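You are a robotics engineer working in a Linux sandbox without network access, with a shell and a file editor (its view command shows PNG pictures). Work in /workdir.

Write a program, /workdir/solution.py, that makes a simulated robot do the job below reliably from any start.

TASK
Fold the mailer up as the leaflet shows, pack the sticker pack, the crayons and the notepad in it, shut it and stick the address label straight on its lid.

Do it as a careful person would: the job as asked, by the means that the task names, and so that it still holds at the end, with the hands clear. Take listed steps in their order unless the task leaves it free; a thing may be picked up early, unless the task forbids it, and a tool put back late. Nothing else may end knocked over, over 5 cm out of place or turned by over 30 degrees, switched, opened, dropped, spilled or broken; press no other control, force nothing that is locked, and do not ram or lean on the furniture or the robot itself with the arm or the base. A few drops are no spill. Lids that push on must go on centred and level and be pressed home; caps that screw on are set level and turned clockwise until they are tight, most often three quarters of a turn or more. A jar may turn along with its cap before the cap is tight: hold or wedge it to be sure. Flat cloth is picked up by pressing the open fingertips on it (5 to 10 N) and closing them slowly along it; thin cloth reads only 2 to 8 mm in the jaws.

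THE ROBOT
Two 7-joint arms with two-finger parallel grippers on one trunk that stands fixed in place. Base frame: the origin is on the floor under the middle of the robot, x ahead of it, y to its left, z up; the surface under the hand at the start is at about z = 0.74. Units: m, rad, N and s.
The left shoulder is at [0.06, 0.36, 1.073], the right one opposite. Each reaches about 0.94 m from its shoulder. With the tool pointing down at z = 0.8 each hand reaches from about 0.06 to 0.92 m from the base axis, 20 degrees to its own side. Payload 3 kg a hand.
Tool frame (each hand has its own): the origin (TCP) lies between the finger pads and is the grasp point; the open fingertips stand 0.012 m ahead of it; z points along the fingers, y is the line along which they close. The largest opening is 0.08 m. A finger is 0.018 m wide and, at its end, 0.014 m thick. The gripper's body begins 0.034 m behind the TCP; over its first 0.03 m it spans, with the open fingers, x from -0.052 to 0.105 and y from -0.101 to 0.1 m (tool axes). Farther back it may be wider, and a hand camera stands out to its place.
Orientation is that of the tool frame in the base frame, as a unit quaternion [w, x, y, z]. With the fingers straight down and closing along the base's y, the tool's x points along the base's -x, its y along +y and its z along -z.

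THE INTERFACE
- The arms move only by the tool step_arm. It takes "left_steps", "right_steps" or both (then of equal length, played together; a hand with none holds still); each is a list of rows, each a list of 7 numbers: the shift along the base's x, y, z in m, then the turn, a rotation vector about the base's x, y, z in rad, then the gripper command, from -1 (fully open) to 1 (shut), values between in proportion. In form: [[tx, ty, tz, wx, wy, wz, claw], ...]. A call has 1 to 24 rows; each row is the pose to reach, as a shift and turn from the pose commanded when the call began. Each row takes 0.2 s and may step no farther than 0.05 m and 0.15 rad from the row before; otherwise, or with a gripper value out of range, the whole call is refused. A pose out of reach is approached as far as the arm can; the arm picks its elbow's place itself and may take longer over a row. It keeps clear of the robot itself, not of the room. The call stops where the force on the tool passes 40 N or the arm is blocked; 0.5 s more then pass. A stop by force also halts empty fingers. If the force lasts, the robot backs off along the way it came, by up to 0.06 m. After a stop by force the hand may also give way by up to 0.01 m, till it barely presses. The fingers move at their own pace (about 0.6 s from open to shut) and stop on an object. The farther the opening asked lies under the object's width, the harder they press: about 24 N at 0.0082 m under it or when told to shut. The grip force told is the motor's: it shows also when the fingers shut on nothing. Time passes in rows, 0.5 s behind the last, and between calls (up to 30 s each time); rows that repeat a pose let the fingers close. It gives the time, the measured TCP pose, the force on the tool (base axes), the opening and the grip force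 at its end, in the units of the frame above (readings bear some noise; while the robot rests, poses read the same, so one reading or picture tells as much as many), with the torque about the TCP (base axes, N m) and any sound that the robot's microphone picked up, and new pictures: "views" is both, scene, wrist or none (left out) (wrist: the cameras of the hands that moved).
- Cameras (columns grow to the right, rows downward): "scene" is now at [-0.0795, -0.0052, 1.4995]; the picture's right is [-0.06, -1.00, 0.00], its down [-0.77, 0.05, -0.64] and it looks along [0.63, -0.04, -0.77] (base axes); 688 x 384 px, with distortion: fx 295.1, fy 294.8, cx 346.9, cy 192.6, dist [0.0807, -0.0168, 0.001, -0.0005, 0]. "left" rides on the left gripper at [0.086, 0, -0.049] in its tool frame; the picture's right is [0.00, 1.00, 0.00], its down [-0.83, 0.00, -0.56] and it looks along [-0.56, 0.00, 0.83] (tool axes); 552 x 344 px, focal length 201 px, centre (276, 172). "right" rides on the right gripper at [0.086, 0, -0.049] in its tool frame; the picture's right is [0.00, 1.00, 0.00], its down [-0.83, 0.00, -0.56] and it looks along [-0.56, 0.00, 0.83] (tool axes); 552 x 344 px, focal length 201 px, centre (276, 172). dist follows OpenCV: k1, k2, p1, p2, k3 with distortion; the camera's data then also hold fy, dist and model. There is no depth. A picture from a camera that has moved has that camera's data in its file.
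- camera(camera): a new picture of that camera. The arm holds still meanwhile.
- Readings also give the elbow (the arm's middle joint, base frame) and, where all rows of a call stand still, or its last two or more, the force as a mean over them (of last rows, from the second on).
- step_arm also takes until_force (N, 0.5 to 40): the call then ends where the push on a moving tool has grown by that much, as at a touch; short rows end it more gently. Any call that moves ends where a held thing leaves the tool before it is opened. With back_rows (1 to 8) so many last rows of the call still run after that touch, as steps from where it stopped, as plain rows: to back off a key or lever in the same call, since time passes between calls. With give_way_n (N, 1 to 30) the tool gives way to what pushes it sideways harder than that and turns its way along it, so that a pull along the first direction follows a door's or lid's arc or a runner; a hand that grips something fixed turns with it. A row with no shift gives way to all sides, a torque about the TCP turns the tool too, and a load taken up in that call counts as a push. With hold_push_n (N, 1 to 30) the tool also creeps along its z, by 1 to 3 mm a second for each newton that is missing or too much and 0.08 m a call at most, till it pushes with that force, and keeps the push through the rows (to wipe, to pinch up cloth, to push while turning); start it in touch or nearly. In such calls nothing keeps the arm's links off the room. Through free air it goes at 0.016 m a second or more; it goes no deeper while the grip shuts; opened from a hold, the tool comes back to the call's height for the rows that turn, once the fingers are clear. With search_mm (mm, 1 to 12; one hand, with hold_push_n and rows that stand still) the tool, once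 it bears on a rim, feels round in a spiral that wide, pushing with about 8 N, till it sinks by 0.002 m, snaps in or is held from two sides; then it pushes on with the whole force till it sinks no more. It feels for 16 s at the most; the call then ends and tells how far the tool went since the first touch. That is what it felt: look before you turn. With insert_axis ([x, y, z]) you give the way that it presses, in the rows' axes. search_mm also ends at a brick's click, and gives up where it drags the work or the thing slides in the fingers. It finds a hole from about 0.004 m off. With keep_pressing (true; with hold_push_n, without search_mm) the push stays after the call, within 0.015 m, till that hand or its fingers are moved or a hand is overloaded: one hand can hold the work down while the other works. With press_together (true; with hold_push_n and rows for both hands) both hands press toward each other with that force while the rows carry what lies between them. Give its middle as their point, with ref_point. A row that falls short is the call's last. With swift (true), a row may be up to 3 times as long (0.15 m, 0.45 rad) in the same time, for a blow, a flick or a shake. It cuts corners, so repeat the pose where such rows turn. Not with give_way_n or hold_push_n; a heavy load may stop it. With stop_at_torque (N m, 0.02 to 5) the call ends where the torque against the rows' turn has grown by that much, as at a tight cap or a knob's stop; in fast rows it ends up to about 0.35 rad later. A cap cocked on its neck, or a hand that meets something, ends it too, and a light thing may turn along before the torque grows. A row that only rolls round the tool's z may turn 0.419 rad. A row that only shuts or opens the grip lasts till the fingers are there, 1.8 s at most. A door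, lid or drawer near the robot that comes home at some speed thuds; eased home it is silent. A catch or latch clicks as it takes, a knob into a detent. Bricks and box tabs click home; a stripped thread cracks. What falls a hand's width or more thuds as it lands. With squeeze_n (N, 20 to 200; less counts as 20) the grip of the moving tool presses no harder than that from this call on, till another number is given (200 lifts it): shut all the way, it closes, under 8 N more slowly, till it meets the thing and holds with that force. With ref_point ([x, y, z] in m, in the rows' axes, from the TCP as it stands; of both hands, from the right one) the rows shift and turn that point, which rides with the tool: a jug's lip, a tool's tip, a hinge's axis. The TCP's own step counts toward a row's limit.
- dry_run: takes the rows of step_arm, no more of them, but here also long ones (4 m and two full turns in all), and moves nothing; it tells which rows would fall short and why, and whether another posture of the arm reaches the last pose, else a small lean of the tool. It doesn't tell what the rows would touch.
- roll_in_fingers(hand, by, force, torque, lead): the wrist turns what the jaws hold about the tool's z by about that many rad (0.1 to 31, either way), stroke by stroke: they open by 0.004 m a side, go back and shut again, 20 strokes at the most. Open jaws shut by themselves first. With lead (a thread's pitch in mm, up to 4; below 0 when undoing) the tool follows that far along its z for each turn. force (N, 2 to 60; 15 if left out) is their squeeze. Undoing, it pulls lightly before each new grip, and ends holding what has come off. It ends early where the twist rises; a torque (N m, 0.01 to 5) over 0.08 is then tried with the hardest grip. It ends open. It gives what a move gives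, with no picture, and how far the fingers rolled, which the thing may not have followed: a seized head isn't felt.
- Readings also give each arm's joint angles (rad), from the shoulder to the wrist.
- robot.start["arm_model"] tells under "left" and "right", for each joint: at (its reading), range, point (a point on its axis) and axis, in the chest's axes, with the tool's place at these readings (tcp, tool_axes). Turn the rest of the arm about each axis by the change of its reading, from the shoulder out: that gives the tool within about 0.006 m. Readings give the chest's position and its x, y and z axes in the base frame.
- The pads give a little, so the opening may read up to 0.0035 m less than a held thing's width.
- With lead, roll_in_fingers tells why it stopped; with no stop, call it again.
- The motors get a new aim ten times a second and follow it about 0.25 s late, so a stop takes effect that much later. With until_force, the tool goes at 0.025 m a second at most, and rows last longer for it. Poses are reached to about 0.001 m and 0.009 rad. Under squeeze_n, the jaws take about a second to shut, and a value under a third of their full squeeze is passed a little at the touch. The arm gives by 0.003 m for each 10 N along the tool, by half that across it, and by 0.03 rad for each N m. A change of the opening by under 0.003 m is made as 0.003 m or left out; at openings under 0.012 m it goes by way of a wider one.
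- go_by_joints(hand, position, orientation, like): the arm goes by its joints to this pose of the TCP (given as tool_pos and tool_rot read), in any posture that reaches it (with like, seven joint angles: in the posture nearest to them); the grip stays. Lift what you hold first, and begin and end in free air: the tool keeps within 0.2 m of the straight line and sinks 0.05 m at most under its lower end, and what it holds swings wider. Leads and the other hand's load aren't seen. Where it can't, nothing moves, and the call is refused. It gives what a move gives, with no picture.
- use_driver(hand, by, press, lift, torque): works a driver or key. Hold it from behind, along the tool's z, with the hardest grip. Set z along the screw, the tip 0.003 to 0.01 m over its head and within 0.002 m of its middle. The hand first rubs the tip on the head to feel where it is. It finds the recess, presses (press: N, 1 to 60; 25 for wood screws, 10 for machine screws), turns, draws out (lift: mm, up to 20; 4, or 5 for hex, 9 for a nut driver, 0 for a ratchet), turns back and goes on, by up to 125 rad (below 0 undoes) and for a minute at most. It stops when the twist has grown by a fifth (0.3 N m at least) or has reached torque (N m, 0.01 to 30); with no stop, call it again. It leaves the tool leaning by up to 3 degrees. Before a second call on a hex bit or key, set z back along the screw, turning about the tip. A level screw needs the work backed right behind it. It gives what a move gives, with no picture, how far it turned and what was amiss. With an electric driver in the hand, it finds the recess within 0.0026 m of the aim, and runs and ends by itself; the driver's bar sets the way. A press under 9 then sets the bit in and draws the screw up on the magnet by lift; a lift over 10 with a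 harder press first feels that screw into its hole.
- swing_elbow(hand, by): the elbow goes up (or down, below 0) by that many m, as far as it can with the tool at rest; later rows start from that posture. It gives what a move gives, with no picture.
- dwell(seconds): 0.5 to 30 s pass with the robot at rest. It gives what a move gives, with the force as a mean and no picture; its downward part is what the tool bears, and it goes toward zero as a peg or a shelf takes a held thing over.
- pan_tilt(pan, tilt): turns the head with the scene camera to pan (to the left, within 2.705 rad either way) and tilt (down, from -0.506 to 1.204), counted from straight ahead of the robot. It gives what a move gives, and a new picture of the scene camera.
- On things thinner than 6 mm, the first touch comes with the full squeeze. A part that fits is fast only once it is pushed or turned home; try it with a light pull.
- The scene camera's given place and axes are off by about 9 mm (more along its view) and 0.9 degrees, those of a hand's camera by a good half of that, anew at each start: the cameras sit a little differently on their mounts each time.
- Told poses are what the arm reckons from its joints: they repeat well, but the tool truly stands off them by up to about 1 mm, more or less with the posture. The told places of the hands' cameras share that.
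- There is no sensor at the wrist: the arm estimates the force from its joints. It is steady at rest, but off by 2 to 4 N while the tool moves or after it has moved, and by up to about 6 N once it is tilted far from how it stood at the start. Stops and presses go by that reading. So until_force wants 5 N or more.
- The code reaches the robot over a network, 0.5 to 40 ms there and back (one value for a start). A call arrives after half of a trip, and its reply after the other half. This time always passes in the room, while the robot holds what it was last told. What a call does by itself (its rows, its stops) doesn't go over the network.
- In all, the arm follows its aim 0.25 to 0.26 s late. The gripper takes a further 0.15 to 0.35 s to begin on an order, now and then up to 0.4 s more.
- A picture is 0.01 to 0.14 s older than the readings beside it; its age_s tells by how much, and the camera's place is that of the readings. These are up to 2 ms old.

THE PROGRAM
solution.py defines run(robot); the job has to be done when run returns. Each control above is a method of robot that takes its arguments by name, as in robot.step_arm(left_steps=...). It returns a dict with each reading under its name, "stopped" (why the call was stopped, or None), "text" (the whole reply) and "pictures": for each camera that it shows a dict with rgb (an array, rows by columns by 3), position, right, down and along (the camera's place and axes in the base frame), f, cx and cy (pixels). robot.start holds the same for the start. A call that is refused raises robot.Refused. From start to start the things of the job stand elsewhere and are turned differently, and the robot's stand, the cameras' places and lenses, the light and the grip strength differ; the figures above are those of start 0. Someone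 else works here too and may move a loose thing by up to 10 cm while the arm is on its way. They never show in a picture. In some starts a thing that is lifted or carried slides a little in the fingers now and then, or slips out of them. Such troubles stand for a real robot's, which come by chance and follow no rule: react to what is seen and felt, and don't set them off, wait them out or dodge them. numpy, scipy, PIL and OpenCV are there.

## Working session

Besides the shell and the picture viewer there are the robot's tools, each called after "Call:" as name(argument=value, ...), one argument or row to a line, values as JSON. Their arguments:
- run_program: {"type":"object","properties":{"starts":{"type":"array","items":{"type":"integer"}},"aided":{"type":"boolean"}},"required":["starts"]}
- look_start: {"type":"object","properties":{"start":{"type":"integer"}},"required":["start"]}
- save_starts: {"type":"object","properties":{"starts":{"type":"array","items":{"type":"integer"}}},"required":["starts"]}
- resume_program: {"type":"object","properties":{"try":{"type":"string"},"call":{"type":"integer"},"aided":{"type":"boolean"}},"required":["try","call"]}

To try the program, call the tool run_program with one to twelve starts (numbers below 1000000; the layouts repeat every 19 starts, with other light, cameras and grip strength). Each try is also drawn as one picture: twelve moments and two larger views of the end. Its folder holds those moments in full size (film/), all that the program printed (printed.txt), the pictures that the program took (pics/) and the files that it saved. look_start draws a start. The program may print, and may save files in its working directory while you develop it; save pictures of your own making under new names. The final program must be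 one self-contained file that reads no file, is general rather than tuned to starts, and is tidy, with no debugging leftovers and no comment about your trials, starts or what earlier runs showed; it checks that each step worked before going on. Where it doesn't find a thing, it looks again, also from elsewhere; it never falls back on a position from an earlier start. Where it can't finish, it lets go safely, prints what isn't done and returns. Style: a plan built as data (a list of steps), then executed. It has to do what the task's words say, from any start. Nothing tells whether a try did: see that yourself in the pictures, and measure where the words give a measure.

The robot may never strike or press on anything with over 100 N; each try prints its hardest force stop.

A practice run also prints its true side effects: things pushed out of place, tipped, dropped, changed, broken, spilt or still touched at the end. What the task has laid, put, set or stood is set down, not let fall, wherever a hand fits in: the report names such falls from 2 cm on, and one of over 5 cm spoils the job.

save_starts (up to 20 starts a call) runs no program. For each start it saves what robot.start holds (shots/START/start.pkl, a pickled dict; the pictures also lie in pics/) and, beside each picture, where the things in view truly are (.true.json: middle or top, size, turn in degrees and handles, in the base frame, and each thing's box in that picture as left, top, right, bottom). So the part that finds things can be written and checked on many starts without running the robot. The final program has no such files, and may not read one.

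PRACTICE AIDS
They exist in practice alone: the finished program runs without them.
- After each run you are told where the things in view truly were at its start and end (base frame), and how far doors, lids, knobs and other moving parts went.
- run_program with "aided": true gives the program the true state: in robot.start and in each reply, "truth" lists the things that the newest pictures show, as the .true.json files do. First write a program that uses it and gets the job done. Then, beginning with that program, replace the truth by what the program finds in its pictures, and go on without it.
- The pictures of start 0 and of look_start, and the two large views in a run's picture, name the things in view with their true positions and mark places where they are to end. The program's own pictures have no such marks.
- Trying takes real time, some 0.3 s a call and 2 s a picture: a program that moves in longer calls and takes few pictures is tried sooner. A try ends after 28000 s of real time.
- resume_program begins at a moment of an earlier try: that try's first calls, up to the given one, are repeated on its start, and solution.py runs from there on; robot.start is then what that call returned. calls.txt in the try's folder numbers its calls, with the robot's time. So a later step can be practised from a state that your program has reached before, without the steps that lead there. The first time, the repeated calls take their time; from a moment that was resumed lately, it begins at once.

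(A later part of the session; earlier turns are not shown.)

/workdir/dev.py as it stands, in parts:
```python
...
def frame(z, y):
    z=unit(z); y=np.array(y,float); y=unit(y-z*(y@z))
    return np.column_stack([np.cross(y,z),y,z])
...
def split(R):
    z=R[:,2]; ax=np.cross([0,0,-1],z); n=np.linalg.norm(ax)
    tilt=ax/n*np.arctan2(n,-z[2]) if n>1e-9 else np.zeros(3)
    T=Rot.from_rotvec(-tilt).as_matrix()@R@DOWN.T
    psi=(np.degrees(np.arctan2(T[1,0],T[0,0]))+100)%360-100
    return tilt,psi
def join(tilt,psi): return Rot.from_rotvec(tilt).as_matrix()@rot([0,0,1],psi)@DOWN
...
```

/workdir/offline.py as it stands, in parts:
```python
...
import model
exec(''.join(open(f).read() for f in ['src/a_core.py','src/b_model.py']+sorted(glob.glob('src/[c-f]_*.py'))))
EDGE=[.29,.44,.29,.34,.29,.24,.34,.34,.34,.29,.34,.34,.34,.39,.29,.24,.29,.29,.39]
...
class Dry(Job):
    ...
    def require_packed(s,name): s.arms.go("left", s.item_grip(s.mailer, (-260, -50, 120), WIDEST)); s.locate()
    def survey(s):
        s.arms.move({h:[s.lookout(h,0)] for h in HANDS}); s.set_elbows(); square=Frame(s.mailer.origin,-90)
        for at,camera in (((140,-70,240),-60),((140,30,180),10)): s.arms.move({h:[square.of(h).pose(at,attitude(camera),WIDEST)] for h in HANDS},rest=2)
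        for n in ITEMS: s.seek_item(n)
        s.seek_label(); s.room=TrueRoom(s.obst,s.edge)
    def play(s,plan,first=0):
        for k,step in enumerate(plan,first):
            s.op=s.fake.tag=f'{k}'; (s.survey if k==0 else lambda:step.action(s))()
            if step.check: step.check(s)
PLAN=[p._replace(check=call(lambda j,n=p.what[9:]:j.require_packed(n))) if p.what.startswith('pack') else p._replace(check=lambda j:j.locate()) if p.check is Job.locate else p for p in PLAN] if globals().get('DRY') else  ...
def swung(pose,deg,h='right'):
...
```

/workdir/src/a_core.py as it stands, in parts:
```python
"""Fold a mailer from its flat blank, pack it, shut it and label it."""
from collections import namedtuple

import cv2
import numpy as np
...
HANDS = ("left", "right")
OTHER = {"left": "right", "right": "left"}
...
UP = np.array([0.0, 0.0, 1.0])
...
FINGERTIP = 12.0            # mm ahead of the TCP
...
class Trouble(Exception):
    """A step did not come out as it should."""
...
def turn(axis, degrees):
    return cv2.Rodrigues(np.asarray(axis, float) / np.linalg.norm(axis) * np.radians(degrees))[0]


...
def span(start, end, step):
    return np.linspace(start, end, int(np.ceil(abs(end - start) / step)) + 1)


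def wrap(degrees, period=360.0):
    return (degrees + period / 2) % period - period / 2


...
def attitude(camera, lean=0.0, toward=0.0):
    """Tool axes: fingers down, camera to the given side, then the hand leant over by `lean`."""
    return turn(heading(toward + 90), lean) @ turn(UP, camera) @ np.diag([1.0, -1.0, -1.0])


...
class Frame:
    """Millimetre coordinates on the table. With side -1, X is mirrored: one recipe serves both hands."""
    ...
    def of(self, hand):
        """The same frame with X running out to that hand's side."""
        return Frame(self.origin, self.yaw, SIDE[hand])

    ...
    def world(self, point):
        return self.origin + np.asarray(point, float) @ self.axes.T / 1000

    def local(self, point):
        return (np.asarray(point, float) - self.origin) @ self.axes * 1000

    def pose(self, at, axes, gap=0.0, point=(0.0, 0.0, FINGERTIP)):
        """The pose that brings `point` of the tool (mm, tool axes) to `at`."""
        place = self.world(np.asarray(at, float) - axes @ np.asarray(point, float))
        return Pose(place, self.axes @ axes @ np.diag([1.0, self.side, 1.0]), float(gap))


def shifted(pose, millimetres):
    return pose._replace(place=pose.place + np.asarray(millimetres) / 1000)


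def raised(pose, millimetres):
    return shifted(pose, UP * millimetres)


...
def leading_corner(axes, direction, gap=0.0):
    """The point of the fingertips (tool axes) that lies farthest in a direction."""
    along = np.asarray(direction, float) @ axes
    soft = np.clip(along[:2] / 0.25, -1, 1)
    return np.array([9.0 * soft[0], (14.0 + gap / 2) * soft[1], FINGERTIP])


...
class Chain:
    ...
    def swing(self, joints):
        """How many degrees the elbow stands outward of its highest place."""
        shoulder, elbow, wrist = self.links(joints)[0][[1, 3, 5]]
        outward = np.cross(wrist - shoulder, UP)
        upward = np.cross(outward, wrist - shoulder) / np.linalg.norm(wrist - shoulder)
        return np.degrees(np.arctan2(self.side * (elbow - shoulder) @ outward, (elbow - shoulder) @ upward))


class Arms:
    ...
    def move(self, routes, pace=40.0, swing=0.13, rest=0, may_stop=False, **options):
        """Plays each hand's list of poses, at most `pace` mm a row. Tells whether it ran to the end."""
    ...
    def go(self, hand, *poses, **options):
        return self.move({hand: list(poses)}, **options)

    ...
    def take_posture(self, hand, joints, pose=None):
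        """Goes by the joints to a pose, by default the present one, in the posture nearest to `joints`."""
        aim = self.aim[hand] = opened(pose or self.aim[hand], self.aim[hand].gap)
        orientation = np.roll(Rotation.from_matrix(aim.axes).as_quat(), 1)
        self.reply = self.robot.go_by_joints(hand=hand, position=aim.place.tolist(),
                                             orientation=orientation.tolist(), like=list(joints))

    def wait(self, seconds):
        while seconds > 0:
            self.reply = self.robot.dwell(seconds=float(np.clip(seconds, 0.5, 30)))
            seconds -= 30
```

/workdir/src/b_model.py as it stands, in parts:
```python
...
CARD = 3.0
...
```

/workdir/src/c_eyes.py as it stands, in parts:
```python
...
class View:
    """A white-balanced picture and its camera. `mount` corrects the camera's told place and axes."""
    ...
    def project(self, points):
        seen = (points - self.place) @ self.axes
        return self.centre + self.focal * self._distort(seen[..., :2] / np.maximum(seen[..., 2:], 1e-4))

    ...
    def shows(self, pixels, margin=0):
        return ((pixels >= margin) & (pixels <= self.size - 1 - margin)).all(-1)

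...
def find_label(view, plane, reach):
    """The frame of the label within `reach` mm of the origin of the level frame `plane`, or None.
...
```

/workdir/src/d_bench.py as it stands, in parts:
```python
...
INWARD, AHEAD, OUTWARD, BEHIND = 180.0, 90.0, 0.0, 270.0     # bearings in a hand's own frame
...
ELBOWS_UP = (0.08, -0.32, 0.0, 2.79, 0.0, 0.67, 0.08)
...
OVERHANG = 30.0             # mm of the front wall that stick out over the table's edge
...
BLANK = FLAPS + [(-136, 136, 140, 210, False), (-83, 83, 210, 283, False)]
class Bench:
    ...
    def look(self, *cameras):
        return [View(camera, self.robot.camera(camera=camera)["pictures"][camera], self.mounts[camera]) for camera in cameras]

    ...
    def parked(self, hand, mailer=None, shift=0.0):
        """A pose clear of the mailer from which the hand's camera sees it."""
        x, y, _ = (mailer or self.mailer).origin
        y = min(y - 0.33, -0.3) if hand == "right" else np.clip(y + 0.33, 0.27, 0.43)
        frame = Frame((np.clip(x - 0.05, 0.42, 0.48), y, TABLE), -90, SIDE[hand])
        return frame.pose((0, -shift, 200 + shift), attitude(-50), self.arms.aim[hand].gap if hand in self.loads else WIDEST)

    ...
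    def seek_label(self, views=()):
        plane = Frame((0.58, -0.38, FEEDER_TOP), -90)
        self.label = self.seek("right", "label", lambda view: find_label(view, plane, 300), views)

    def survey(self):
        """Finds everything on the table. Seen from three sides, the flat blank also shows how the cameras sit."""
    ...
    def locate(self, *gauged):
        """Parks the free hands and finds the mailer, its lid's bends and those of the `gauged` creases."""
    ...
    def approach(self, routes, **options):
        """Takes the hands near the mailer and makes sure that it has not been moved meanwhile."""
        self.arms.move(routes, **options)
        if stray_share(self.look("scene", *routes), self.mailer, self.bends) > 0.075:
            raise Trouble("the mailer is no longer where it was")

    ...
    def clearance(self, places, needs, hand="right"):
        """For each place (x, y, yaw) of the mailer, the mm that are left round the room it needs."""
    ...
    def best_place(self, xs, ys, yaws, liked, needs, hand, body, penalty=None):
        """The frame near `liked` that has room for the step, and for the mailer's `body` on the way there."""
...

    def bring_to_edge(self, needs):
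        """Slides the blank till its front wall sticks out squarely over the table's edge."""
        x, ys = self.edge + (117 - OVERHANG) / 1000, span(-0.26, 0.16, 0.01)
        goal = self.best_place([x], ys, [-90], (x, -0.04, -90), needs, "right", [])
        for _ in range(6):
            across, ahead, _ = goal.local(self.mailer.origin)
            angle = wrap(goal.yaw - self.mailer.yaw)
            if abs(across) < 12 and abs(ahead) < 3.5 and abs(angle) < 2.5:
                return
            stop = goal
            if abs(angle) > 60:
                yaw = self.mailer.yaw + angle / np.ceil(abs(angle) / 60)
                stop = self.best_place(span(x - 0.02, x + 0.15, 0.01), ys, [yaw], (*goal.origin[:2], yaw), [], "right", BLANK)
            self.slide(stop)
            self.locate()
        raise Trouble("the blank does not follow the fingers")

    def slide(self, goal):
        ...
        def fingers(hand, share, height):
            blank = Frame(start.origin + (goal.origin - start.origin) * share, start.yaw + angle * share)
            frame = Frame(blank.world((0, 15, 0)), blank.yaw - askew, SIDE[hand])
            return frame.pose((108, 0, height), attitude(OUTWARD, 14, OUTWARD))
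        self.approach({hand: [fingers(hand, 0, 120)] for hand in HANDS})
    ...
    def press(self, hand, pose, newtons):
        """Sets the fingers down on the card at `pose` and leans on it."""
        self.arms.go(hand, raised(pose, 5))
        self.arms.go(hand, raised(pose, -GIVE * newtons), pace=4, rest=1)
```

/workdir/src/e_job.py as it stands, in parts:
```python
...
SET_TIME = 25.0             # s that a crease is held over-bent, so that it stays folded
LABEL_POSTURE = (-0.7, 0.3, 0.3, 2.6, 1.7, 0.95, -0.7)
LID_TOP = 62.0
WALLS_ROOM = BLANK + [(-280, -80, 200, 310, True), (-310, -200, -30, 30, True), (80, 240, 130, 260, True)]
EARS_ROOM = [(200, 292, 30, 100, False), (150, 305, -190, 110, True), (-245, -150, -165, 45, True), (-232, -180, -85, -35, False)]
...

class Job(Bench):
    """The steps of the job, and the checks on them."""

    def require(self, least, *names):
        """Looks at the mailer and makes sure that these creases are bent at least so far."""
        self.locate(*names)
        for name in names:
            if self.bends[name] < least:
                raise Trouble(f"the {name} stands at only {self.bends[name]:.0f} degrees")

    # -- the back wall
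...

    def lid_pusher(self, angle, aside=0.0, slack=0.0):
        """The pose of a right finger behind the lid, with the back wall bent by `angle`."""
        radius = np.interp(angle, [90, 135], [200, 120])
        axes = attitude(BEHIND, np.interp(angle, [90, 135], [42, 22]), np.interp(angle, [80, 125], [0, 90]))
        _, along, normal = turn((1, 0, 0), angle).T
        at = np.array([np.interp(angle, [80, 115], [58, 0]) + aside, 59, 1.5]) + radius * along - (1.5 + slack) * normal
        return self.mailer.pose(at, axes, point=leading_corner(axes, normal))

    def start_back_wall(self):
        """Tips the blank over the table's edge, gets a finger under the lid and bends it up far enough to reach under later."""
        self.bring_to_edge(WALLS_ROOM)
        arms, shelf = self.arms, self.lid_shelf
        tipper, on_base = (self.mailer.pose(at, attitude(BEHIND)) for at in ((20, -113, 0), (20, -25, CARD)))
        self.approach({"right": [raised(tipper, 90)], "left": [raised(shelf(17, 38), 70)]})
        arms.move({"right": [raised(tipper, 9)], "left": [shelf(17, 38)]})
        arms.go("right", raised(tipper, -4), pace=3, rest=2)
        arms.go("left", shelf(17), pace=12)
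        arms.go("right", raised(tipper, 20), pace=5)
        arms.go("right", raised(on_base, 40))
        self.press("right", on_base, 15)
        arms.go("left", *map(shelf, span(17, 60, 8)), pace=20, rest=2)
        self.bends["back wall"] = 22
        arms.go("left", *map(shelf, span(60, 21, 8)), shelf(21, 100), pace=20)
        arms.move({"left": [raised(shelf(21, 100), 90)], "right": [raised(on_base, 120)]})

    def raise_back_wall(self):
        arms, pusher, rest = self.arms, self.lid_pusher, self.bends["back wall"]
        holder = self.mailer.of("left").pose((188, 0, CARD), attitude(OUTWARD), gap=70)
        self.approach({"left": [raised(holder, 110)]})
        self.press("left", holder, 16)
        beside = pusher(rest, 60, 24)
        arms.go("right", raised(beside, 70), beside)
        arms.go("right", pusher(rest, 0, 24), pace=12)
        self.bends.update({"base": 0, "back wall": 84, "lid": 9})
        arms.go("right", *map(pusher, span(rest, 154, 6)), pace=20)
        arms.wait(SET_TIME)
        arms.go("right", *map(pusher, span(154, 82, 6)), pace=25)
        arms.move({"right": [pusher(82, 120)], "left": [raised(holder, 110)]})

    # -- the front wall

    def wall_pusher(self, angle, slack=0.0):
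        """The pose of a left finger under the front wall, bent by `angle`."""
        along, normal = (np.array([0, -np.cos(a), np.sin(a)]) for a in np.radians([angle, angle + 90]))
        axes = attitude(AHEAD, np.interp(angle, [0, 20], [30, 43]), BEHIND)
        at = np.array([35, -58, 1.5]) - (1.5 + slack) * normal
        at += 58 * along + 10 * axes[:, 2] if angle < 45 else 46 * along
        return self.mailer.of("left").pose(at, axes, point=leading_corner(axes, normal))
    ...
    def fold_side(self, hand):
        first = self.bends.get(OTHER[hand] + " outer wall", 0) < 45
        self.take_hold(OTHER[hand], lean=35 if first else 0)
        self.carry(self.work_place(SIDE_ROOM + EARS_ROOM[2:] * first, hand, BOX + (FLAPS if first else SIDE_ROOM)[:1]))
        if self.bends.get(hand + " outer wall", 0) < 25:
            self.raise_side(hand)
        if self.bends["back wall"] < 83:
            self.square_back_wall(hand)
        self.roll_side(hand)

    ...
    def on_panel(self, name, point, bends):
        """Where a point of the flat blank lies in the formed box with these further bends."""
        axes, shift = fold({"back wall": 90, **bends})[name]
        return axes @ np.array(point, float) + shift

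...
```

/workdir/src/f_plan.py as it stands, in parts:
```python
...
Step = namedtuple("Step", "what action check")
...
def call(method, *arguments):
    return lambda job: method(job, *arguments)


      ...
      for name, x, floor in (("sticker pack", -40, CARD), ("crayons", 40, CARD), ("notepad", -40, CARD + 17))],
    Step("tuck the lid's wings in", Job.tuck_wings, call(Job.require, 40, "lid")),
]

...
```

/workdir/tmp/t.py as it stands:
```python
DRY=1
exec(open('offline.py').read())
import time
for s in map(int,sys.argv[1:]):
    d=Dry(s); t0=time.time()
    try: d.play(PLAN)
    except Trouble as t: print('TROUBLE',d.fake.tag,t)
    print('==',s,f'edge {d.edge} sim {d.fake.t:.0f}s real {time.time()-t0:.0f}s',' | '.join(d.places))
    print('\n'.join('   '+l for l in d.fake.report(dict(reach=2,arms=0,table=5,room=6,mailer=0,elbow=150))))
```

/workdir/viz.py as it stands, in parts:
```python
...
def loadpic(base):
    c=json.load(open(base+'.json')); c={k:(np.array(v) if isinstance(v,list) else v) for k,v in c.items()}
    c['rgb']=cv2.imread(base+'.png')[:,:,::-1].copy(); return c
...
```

View /workdir/tmp/a.png

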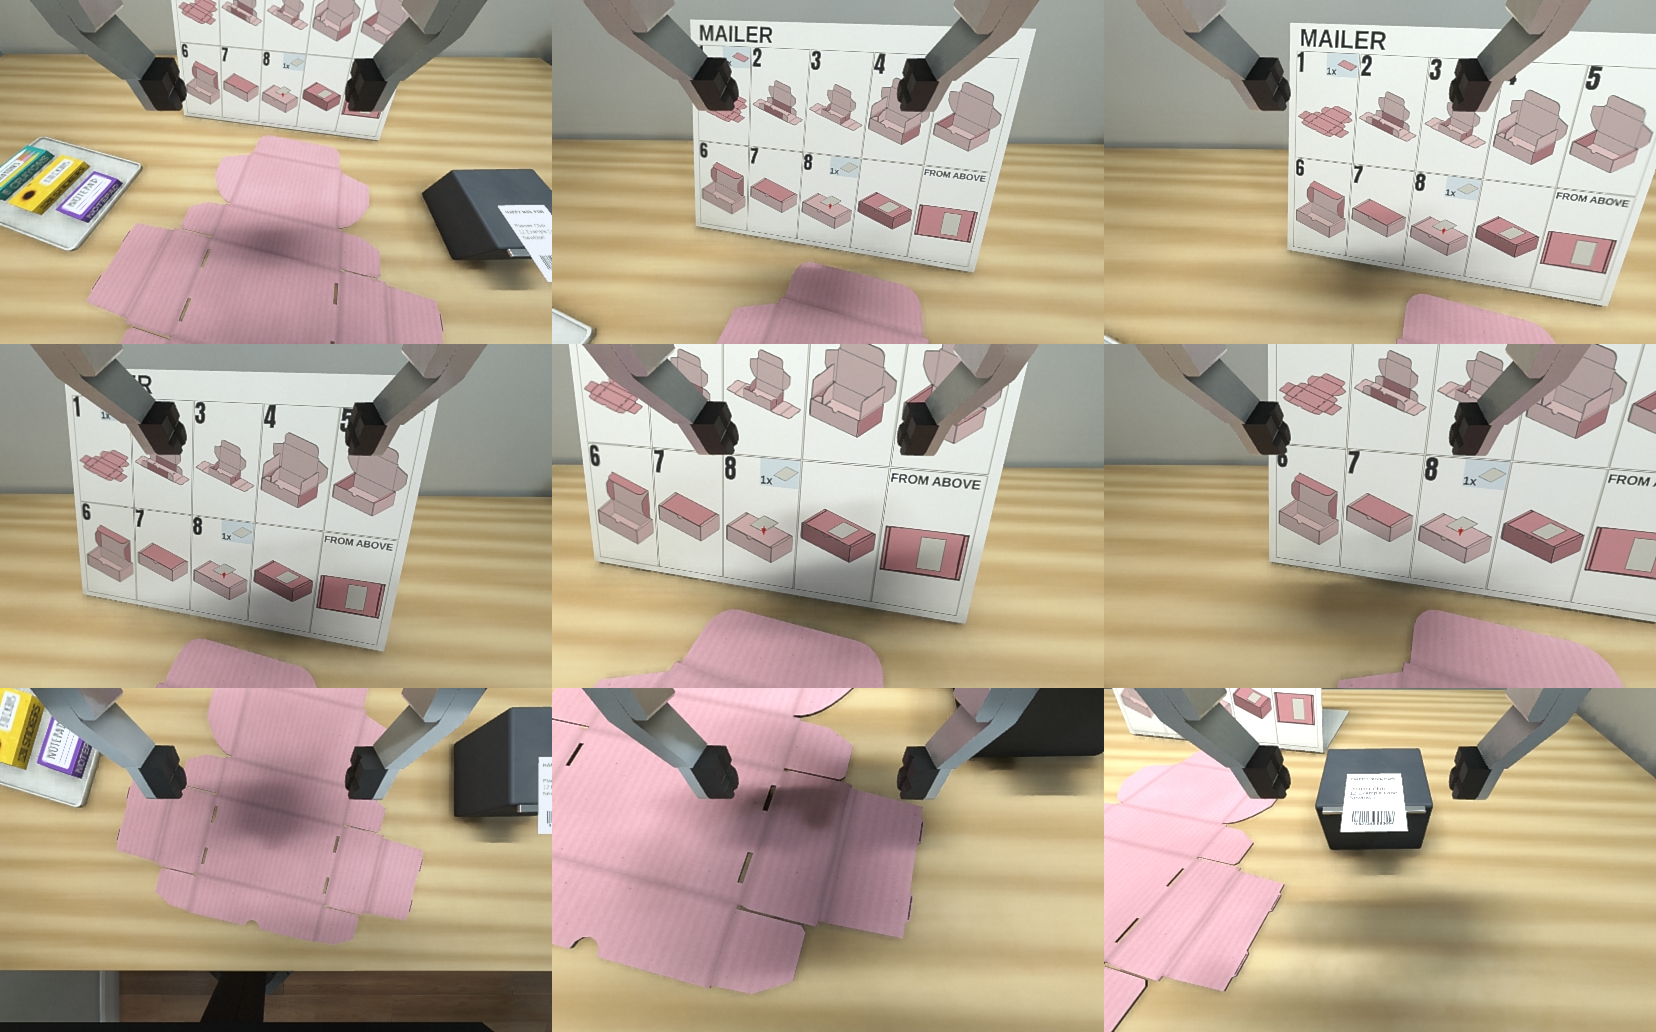

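```bash
cd /workdir && cat > tmp/t7.py <<'E'
exec(open('vt.py').read())
out=[]
for s in range(19):
    best=None
    fs=glob.glob(f'shots/{s}/pics/*.png')+glob.glob(f'runs/051_start{s}/pics/*.png')
    for f in fs:
        c=viz.loadpic(f[:-4])
        if 'scene' in f: continue
        v=View('x',c,np.zeros(6))
        # plane of leaflet approx
        x=EDGE[s]+.46
        ys=np.linspace(.25,-.4,325); zs=np.linspace(.9,.74,80)
        P=np.stack(np.broadcast_arrays(x,ys[None,:],zs[:,None]),-1); px=v.project(P)
        sc=v.shows(px[:,150:]).mean()/np.linalg.norm(v.place-[x,-.2,.8])*('right' in f)
        if best is None or sc>best[0]: best=(sc,cv2.remap(c['rgb'][:,:,::-1].copy(),px[...,0].astype('f4'),px[...,1].astype('f4'),cv2.INTER_CUBIC))
    out.append(cv2.resize(best[1][:,100:],None,fx=1.8,fy=1.8,interpolation=cv2.INTER_CUBIC))
out.append(out[0]*0)
cv2.imwrite('tmp/a.png',np.vstack([np.hstack(out[i:i+4]) for i in range(0,20,4)]))
E
python3 tmp/t7.py
```

```text
(no output)
```

View /workdir/tmp/a.png

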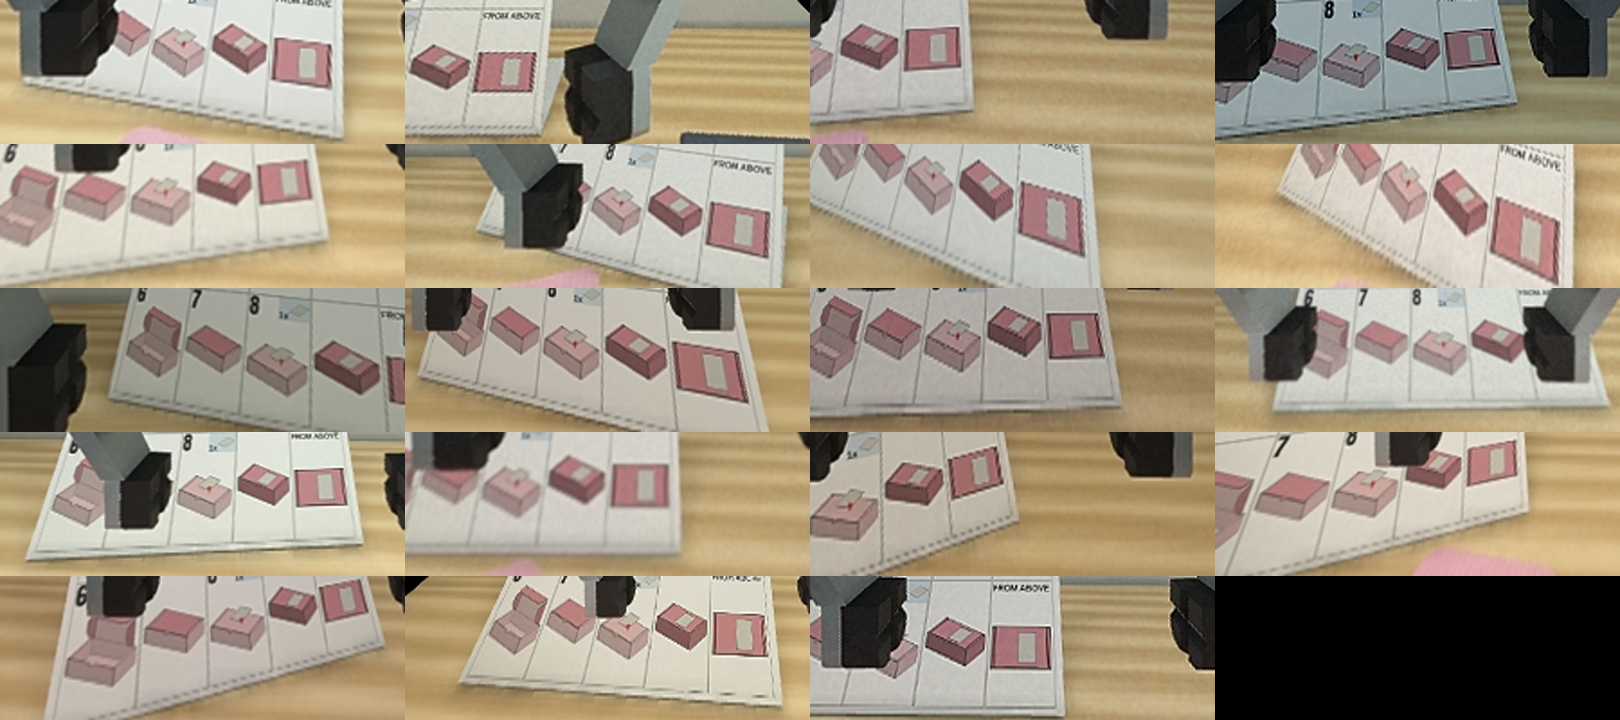

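```bash
cd /workdir && python3 - <<'E'
p='src/d_bench.py'; s=open(p).read()
s=s.replace("""    def bring_to_edge(self, needs):
        \"\"\"Slides the blank till its front wall sticks out squarely over the table's edge.\"\"\"
        x, ys = self.edge + (117 - OVERHANG) / 1000, span(-0.26, 0.16, 0.01)
        goal = self.best_place([x], ys, [-90], (x, -0.04, -90), needs, "right", [])
""","""    def bring_to_edge(self, needs, penalty):
        \"\"\"Slides the blank till its front wall sticks out squarely over the table's edge.\"\"\"
        x, ys = self.edge + (117 - OVERHANG) / 1000, span(-0.26, 0.16, 0.01)
        goal = self.best_place([x], ys, [-90], (x, -0.04, -90), needs, "right", [], penalty)
""")
s=s.replace("return frame.pose((108, 0, height), attitude(OUTWARD, 14, OUTWARD))","return frame.pose((97, 0, height), attitude(-45, 12, OUTWARD))")
open(p,'w').write(s)

p='src/e_job.py'; s=open(p).read()
a=s.index("WALLS_ROOM"); b=s.index("\n\nclass Job")
s=s[:a]+'''LABEL_ASIDE = 17.0          # mm that the leaflet shows the label right of the lid's middle
SHELF_ROOM = [(-302, -60, 222, 288, True), (-178, -122, 222, 275, False)]
LID_ROOM = [(60, 284, 228, 298, True), (158, 245, 225, 297, False), (120, 185, 145, 200, True),
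            (-308, -135, -25, 25, True), (-225, -155, -105, 105, True)]
EARS_ROOM = [(200, 268, -30, 100, False), (150, 305, -120, 100, True), (100, 180, 100, 168, True),
             (-268, -90, -170, 45, True), (-236, -180, -90, -35, False)]
SIDE_ROOM = [(100, 222, -60, 60, False), (200, 308, -75, -5, False), (200, 348, -78, 0, True), (180, 240, -165, -78, True)]
SHUT_ROOM = [(-300, 300, -85, -30, True), (-35, 35, 60, 200, False)]
'''+s[b:]
s=s.replace('''    def lid_pusher(self, angle, aside=0.0, slack=0.0):
        """The pose of a right finger behind''','''    def lid_pusher(self, hand, angle, aside=0.0, slack=0.0):
        """The pose of a finger behind''')
s=s.replace("""(1.5 + slack) * normal
        return self.mailer.pose(at, axes, point=leading_corner(axes, normal))

    def start_back_wall""","""(1.5 + slack) * normal
        return self.mailer.of(hand).pose(at, axes, point=leading_corner(axes, normal))

    def make_room_for_walls(self):
        def crowding(places):
            return -4 * np.minimum(np.max([self.clearance(places, LID_ROOM, hand) for hand in HANDS], axis=0), 22)
        self.bring_to_edge(BLANK + SHELF_ROOM, crowding)

    def start_back_wall""")
s=s.replace("self.bring_to_edge(WALLS_ROOM)","self.make_room_for_walls()")
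a=s.index("    def raise_back_wall"); b=s.index("    # -- the front wall")
s=s[:a]+'''    def raise_back_wall(self):
        arms, rest, here = self.arms, self.bends["back wall"], np.array([[*self.mailer.origin[:2], self.mailer.yaw]])
        hand = max(("right", "left"), key=lambda hand: min(self.clearance(here, LID_ROOM, hand)[0], 20))
        helper, pusher = OTHER[hand], partial(self.lid_pusher, hand)
        holder = self.mailer.of(helper).pose((188, 0, CARD), attitude(OUTWARD), gap=70)
        self.approach({helper: [raised(holder, 120)]})
        self.press(helper, holder, 16)
        beside = pusher(rest, 47, 24)
        arms.go(hand, raised(beside, 110), beside)
        arms.go(hand, pusher(rest, 0, 24), pace=12)
        self.bends.update({"base": 0, "back wall": 84, "lid": 9})
        arms.go(hand, *map(pusher, span(rest, 154, 6)), pace=20)
        arms.wait(SET_TIME)
        arms.go(hand, *map(pusher, span(154, 82, 6)), pace=25)
        arms.move({hand: [pusher(82, 120)], helper: [raised(holder, 110)]})

'''+s[b:]
s=s.replace("SIDE_ROOM + EARS_ROOM[2:] * first","SIDE_ROOM + EARS_ROOM[3:] * first")
s+='''
    def lid_keeper(self, slope, behind=0.0):
        """The pose of the right hand with one finger behind the box and one on the lid, which gapes by `slope`."""
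        at = (0, 61.5 + behind, LID_TOP - 43 + 52.5 * np.tan(np.radians(slope)))
        return self.mailer.pose(at, attitude(OUTWARD, 38, AHEAD), 70, (0, -35, FINGERTIP))

    def flap_pusher(self, slope, angle, slack=0.0):
        """The pose of the left fingers on the tuck flap, bent by `angle`. They slide up it, which keeps the lid from sinking."""
        at = self.on_panel("tuck flap", (0, 231.7 + np.interp(angle, [0, 95], [44, 33]), -slack), {"lid": 90 - slope, "tuck flap": angle})
        return self.mailer.of("left").pose(at, attitude(BEHIND, np.interp(angle, [0, 60], [25, 40]), BEHIND), 50, (-9, 0, FINGERTIP))

    def lid_presser(self, hand, x, y, gap=0.0):
        return self.mailer.pose((x, y, LID_TOP), attitude(BEHIND), gap)

    def shut_lid(self):
        """Bends the tuck flap in, lowers the lid till the flap is behind the front wall, and presses the lid home."""
        arms, keeper, pusher = self.arms, self.lid_keeper, self.flap_pusher
        gape = 90 - self.bends["lid"]
        arms.go("right", raised(keeper(gape, 20), 90), keeper(gape + 6, 5))
        arms.go("right", keeper(30, 5), keeper(30), pace=6)
        arms.go("left", pusher(30, 0, 50), pusher(30, 0, 12))
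        arms.go("left", *[pusher(30, angle) for angle in span(0, 116, 10)], pace=7)
        descent = (30, 116), (26, 113), (22, 109), (19, 105)
        arms.move({"left": [pusher(*stage) for stage in descent], "right": [keeper(slope) for slope, _ in descent]}, pace=4)
        arms.go("right", keeper(11), pace=2)
        self.bends.update({"lid": 85, "tuck flap": 90})
        clear = shifted(arms.aim["left"], -25 * self.mailer.axes[:, 1])
        arms.go("left", clear, raised(clear, 45), pace=15)
        presser = self.mailer.of("left").pose((0, -42, LID_TOP), attitude(BEHIND, 30, BEHIND), 50, (9, 0, FINGERTIP))
        arms.go("left", raised(presser, 35), raised(presser, 16), pace=10)
        arms.go("right", keeper(30, 8), raised(keeper(30, 20), 90))
        arms.go("left", raised(presser, -6), pace=4, rest=10)
        arms.go("left", raised(presser, 80), pace=20)

    # -- the label

    @staticmethod
    def label_grip(frame, at, gap=0.0):
        """The pose of the right hand with its pads sloping down toward the label's far end and their foremost corner at `at`."""
        axes = turn(turn((1, 0, 0), -40) @ UP, 50) @ attitude(INWARD, 50, BEHIND)
        return frame.pose(at, axes, gap, (-9, 0, FINGERTIP))

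    def peel_label(self):
        arms = self.arms
        arms.go("right", self.label.pose((0, -20, 130), attitude(BEHIND), 40), rest=2)
        self.seek_label(self.look("right"))
        grip = partial(self.label_grip, self.label)
        arms.go("right", self.label.pose((40, -70, 150), attitude(BEHIND), 40))
        arms.take_posture("right", LABEL_POSTURE, grip((0, -70, 90)))
        arms.go("right", grip((0, -70, 3), 40))
        arms.go("right", grip((0, -28, 3), 40), pace=8)
        arms.go("right", grip((0, -28, 3)), rest=4)
        self.loads["right"] = "label", arms.aim["right"]
        arms.go("right", *[grip((0, y, z)) for y, z in ((-24, 15), (-18, 35), (-5, 60), (-5, 100))], pace=4)

    def stick_label(self):
        """Lays the label on the lid from its far end on and holds it down while the fingers leave it."""
        arms = self.arms
        if "right" not in self.loads:
            self.peel_label()
        def laying(slope, gap=0.0):
            at = np.array([LABEL_ASIDE, 43, LID_TOP]) - 72 * turn((1, 0, 0), -slope)[:, 1]
            return shifted(self.label_grip(self.mailer, at, gap), gap / 2 * self.mailer.axes @ turn((1, 0, 0), -40) @ UP)
        self.approach({"right": [raised(shifted(laying(46), 90 * self.mailer.axes[:, 0]), 70)]}, pace=25)
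        arms.go("right", raised(laying(46), 25), pace=20)
        arms.go("right", *map(laying, span(46, 11, 7)), pace=3)
        holder = self.mailer.of("left").pose((-LABEL_ASIDE, 26, LID_TOP), attitude(OUTWARD, 20, OUTWARD), point=(9, 0, FINGERTIP))
        arms.go("left", raised(shifted(holder, -60 * self.mailer.axes[:, 0]), 70), raised(holder, 30))
        self.press("left", holder, 14)
        arms.go("right", laying(11, 7), laying(11, 14), rest=3)
        del self.loads["right"]
        away = shifted(arms.aim["right"], -45 * self.mailer.axes[:, 1])
        arms.go("right", away, pace=4)
        arms.move({"right": [raised(shifted(away, 120 * self.mailer.axes[:, 0]), 120)], "left": [raised(holder, 40)]})
        arms.take_posture("right", ELBOWS_UP, self.parked("right"))

    def smooth_label(self):
        for y in (33, 16, 0, -16, -33):
            dab = self.lid_presser("left", LABEL_ASIDE, y, 14)
            self.arms.go("left", raised(dab, 22))
            self.arms.go("left", raised(dab, 4), raised(dab, -4), raised(dab, -4), raised(dab, 12), pace=5)
        self.arms.go("left", raised(dab, 110))

    def require_label(self):
        self.locate()
        lid = Frame(self.mailer.world((LABEL_ASIDE, 0, LID_TOP)), self.mailer.yaw)
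        label = next(filter(None, (find_label(view, lid, 90) for view in self.look(*HANDS, "scene"))), None)
        if label is None or abs(wrap(label.yaw - lid.yaw, 180)) > 6:
            raise Trouble("the label is not seen straight on the lid")
'''
s=s.replace("def lid_presser(self, hand, x, y, gap=0.0):\n        return self.mailer.pose((x, y, LID_TOP), attitude(BEHIND), gap)\n\n    ","")
s=s.replace('dab = self.lid_presser("left", LABEL_ASIDE, y, 14)','dab = self.mailer.pose((LABEL_ASIDE, y, LID_TOP), attitude(BEHIND), 14)')
open(p,'w').write(s)
p='src/a_core.py'; s=open(p).read()
s=s.replace("from collections import namedtuple\n","from collections import namedtuple\nfrom functools import partial\n")
open(p,'w').write(s)
p='src/f_plan.py'; s=open(p).read()
s=s.replace('''call(Job.require, 40, "lid")),
''','''call(Job.require, 36, "lid")),
    Step("shut the lid", Job.shut_lid, call(Job.require, 84, "lid")),
    Step("stick the label on the lid", Job.stick_label, None),
    Step("press the label down", Job.smooth_label, Job.require_label),
''')
open(p,'w').write(s)
p='offline.py'; s=open(p).read()
s=s.replace("    def survey(s):","    def require_label(s): s.locate()\n    def survey(s):")
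s=s.replace("if p.check is Job.locate else","if p.check in (Job.locate,Job.require_label) else")
open(p,'w').write(s)
E
cat > tmp/all.sh <<'E'
cd /workdir; (python3 tmp/t.py 0 1 2 3 4 5 6 7 8 > tmp/o_a.txt 2>&1 & python3 tmp/t.py 9 10 11 12 13 14 15 16 17 18 > tmp/o_b.txt 2>&1; wait); cat tmp/o_a.txt tmp/o_b.txt
E
python3 - <<'E'
p='/workdir/tmp/t.py'; s=open(p).read()
s=s.replace("    print('\\n'.join(","""    for k,v in list(d.fake.worst.items()):
        if 'finger/tray' in v[1] or (k[1]=='mailer' and (v[0]>-2 or k[0] in ('3','12','13'))) or (k[1]=='room' and 'finger/feeder' in v[1] and k[0]=='14'): del d.fake.worst[k]
    print('\\n'.join(""").replace("reach=2,arms=0,table=5,room=6,mailer=0,elbow=150","reach=-1,arms=-3,table=4,room=4,mailer=0,elbow=110")
open(p,'w').write(s)
E
bash tmp/all.sh
```

```text
== 0 edge 0.29 sim 571s real 14s 0.38,-0.07,0 | 0.46,-0.03,5 | 0.44,-0.03,10 | 0.46,0.00,5 | 0.47,0.00,0 | 0.47,-0.14,-5
   4>fold_back_ear: mailer -3 (r cap/m tuck flap)
   14: arms -6 (slab/finger)
== 1 edge 0.44 sim 554s real 14s 0.53,-0.04,0 | 0.52,0.00,0 | 0.52,0.00,0 | 0.52,0.00,0 | 0.52,0.00,0 | 0.52,0.00,0
   4>fold_back_ear: mailer -4 (r cap/m tuck flap)
   5>locate: reach -59 (l j5)
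   5>fold_front_ear: mailer -3 (l cap/m tuck flap)
   13>locate: reach -59 (l j5), arms -5 (bar/bar)
   14: arms -6 (slab/finger)
== 2 edge 0.29 sim 598s real 15s 0.38,-0.01,0 | 0.43,0.00,-15 | 0.45,-0.06,-15 | 0.43,-0.08,-10 | 0.47,0.02,-5 | 0.47,-0.02,0
   7>locate: reach -50 (r j5)
   14: arms -6 (slab/finger)
== 3 edge 0.34 sim 611s real 16s 0.43,-0.03,58 | 0.43,-0.04,0 | 0.46,0.04,-5 | 0.47,0.00,0 | 0.47,0.00,0 | 0.47,0.00,0 | 0.47,0.00,0
   1>slide: room 0 (r cam/feeder)
   1>locate: elbow 108 ()
   4>fold_back_ear: mailer -3 (r cap/m tuck flap)
   14: arms -6 (slab/finger)
== 4 edge 0.29 sim 574s real 15s 0.38,-0.05,0 | 0.47,0.00,0 | 0.46,-0.01,5 | 0.47,0.00,0 | 0.47,0.00,0 | 0.47,-0.09,-5
   4>fold_back_ear: mailer -6 (r cap/m tuck flap)
   14: arms -6 (slab/finger)
== 5 edge 0.24 sim 626s real 16s 0.33,-0.11,0 | 0.41,-0.15,-20 | 0.43,-0.20,-15 | 0.40,-0.20,-10 | 0.45,-0.06,-5 | 0.45,-0.17,-5
   1>slide: room 2 (r cam/feeder)
   1: reach -2 (r j2)
   4>take_hold: reach -32 (l j1)
   4>carry: reach -24 (l j1)
   4>fold_back_ear: room -2 (r slab/feeder)
   4>fold_front_ear: reach -28 (r j1)
   5>let_go: reach -20 (l j1)
   5>locate: reach -52 (l j5)
   5>take_hold: reach -64 (r j4)
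   5>fold_back_ear: room -2 (l cam/tray)
   5>fold_front_ear: reach -37 (l j5)
   7>let_go: reach -44 (r j4)
   7>locate: reach -17 (r j4)
   13: room -19 (r j7/leaflet)
   14: arms -6 (slab/finger)
== 6 edge 0.34 sim 577s real 15s 0.43,-0.09,0 | 0.47,0.00,0 | 0.47,0.00,0 | 0.47,0.00,0 | 0.47,0.00,0 | 0.47,-0.05,-5
   4>fold_back_ear: mailer -4 (r cap/m tuck flap)
   10>pick_item: room -15 (l slab/leaflet)
   14: arms -6 (slab/finger)
== 7 edge 0.34 sim 595s real 14s 0.43,-0.15,0 | 0.43,-0.11,-5 | 0.43,-0.16,-5 | 0.43,-0.11,5 | 0.47,0.00,0 | 0.46,-0.12,-5
   4>fold_back_ear: mailer -5 (r cap/m tuck flap)
   5>locate: reach -52 (l j5)
   5>fold_front_ear: reach -18 (l j5)
   14: arms -6 (slab/finger)
== 8 edge 0.34 sim 599s real 15s 0.43,-0.08,0 | 0.46,-0.10,-10 | 0.47,-0.13,0 | 0.46,-0.08,10 | 0.47,0.00,0 | 0.47,-0.08,0
   4>fold_back_ear: mailer -5 (r cap/m tuck flap)
   5>locate: reach -52 (l j5)
   5>fold_front_ear: reach -18 (l j5)
   14: arms -6 (slab/finger)
== 9 edge 0.29 sim 579s real 15s 0.38,-0.04,0 | 0.45,0.01,5 | 0.45,-0.05,-5 | 0.47,-0.03,5 | 0.47,0.00,0 | 0.47,-0.01,0
   4>fold_back_ear: mailer -4 (r cap/m tuck flap)
   5>fold_back_ear: room 3 (l cam/tray)
   14: arms -6 (slab/finger)
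== 10 edge 0.34 sim 564s real 15s 0.43,-0.09,0 | 0.46,-0.09,0 | 0.47,-0.14,0 | 0.45,-0.10,5 | 0.47,0.00,0 | 0.47,-0.11,0
   4>fold_back_ear: mailer -9 (r cap/m tuck flap)
   5>locate: reach -52 (l j5)
   5>fold_front_ear: reach -21 (l j5)
   14: arms -6 (slab/finger)
== 11 edge 0.34 sim 566s real 15s 0.43,-0.05,0 | 0.47,0.00,0 | 0.46,-0.02,0 | 0.47,0.00,0 | 0.47,0.00,0 | 0.47,-0.08,-5
   4>fold_back_ear: mailer -6 (r cap/m tuck flap)
   14: arms -6 (slab/finger)
== 12 edge 0.34 sim 600s real 15s 0.43,-0.09,0 | 0.46,-0.11,-5 | 0.47,-0.13,0 | 0.45,-0.09,15 | 0.47,0.00,0 | 0.47,-0.08,0
   4>fold_back_ear: mailer -7 (r cap/m tuck flap)
   14: arms -6 (slab/finger)
== 13 edge 0.39 sim 574s real 15s 0.48,-0.07,0 | 0.47,-0.03,0 | 0.47,-0.10,0 | 0.47,-0.03,5 | 0.47,0.00,0 | 0.47,-0.10,-5
   4>fold_back_ear: mailer -7 (r cap/m tuck flap)
   5>locate: reach -52 (l j5)
   5>fold_front_ear: reach -7 (l j5)
   14: arms -6 (slab/finger)
== 14 edge 0.29 sim 582s real 14s 0.38,-0.07,0 | 0.41,-0.07,-5 | 0.46,-0.09,-10 | 0.41,-0.11,5 | 0.47,0.00,0 | 0.47,-0.06,0
   4>fold_back_ear: room 2 (r slab/feeder), mailer -3 (r cap/m tuck flap)
   14: arms -6 (slab/finger)
== 15 edge 0.24 sim 618s real 15s 0.33,-0.08,0 | 0.44,-0.10,-15 | 0.45,-0.16,-10 | 0.44,-0.09,20 | 0.47,0.00,0 | 0.45,-0.10,-5
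   1>slide: room -13 (r slab/feeder)
   4>fold_back_ear: mailer -2 (r cap/m tuck flap)
   13: room -19 (r j7/leaflet)
   14: arms -6 (slab/finger)
== 16 edge 0.29 sim 595s real 14s 0.38,-0.13,0 | 0.48,-0.12,-20 | 0.48,-0.12,-10 | 0.49,-0.11,-20 | 0.47,-0.01,0 | 0.47,-0.12,5
   1>slide: room -15 (r slab/feeder)
   6>square_back_wall: room -33 (l l7/leaflet)
   14: arms -6 (slab/finger)
== 17 edge 0.29 sim 587s real 15s 0.38,-0.04,0 | 0.47,-0.02,5 | 0.45,-0.05,10 | 0.47,-0.02,5 | 0.47,0.00,0 | 0.47,-0.07,-5
   4>fold_back_ear: mailer -8 (r cap/m tuck flap)
   14: arms -6 (slab/finger)
== 18 edge 0.39 sim 562s real 15s 0.48,-0.05,0 | 0.47,-0.04,0 | 0.47,-0.11,5 | 0.47,-0.06,5 | 0.47,0.00,0 | 0.47,-0.07,-5
   4>fold_back_ear: mailer -6 (r cap/m tuck flap)
   5>locate: reach -52 (l j5)
   5>fold_front_ear: reach -10 (l j5)
   14: arms -6 (slab/finger)
```

```bash
cd /workdir && cat > tmp/tr.py <<'E'
DRY=1
exec(open('offline.py').read())
s,pre,hand=int(sys.argv[1]),sys.argv[2].split(','),sys.argv[3]
d=Dry(s); f=d.fake
for name in ('step_arm','go_by_joints','swing_elbow'):
    def w(_f=getattr(f,name),_n=name,**k):
        q0=f.arm[hand].q.copy(); r=_f(**k)
        if f.tag.split('>')[0] in pre and np.abs(q0-f.arm[hand].q).max()>.02:
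            print(f.tag,_n[:4],np.round(f.arm[hand].q,1),f'sw {f.chains[hand].swing(f.arm[hand].q):.0f} ey {r[hand+"_elbow"][1]:.2f}',np.round(d.mailer.local(f.p[hand])))
        return r
    setattr(f,name,w)
d.play(PLAN[:max(map(int,pre))+1])
E
python3 tmp/tr.py 7 5 left
```

```text
5>let_go step [ 0.9  0.  -0.2  2.7  1.6  0.5 -2.4] sw -0 ey 0.29 [-163.  -97.  122.]
5>locate step [ 0.8 -0.1 -0.2  2.8  0.9  0.4 -1.6] sw 2 ey 0.34 [-234.  -81.  152.]
5>locate step [ 0.5 -0.3 -0.2  2.8  0.3  0.5 -0.9] sw 2 ey 0.37 [-306.  -64.  182.]
5>locate step [ 0.3 -0.3 -0.1  2.8 -0.   0.7 -0.4] sw 1 ey 0.37 [-377.  -48.  211.]
5>fold_back_ear step [ 0.5 -0.1 -0.1  2.7  0.3  0.6 -0.9] sw 1 ey 0.35 [-359.  -19.  177.]
5>fold_back_ear step [ 0.6  0.1 -0.1  2.5  0.6  0.6 -1.5] sw -1 ey 0.30 [-290.   15.  142.]
5>fold_back_ear step [ 0.5  0.3  0.   2.3  0.9  0.6 -2. ] sw 0 ey 0.27 [-222.   49.  108.]
5>fold_back_ear step [ 0.5  0.6  0.1  2.1  1.   0.5 -2.2] sw 4 ey 0.23 [-159.   60.   35.]
5>fold_back_ear step [ 0.5  0.6  0.3  2.2  1.4  0.2 -2.1] sw 8 ey 0.22 [-134.    7.   35.]
5>fold_back_ear step [ 0.6  0.6  0.3  2.1  1.8  0.1 -2. ] sw 10 ey 0.21 [-119.    7.   36.]
5>fold_back_ear step [ 0.7  0.6  0.2  2.   2.2 -0.  -2. ] sw 6 ey 0.18 [-104.   11.   39.]
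5>fold_back_ear step [ 0.9  0.7  0.1  1.8  2.5 -0.2 -1.8] sw 5 ey 0.15 [-58.   4.  39.]
5>fold_back_ear step [ 0.8  0.9  0.2  1.5  2.5 -0.4 -1.8] sw 9 ey 0.14 [-46.  37.  36.]
5>fold_back_ear step [ 0.7  0.5  0.2  2.1  2.3 -0.1 -1.9] sw 6 ey 0.20 [-126.   -3.   82.]
5>fold_front_ear step [ 0.6  0.7  0.4  1.9  2.7 -0.5 -2.5] sw 14 ey 0.19 [-140.  -91.   47.]
5>fold_front_ear step [ 0.7  0.8  0.3  1.6  2.9 -0.6 -2.4] sw 11 ey 0.15 [-72. -26.  47.]
5>fold_front_ear step [ 0.5  0.6  0.3  1.8  2.9 -0.6 -2.7] sw 11 ey 0.21 [-143.  -30.   95.]
5>locate step [-0.7  0.2  1.1  2.4  2.9 -0.6 -3.3] sw 8 ey 0.37 [-427.  -52.  211.]
5>locate go_b [ 0.3 -0.3 -0.   2.8 -0.   0.7 -0.4] sw 0 ey 0.37 [-427.  -52.  212.]
```

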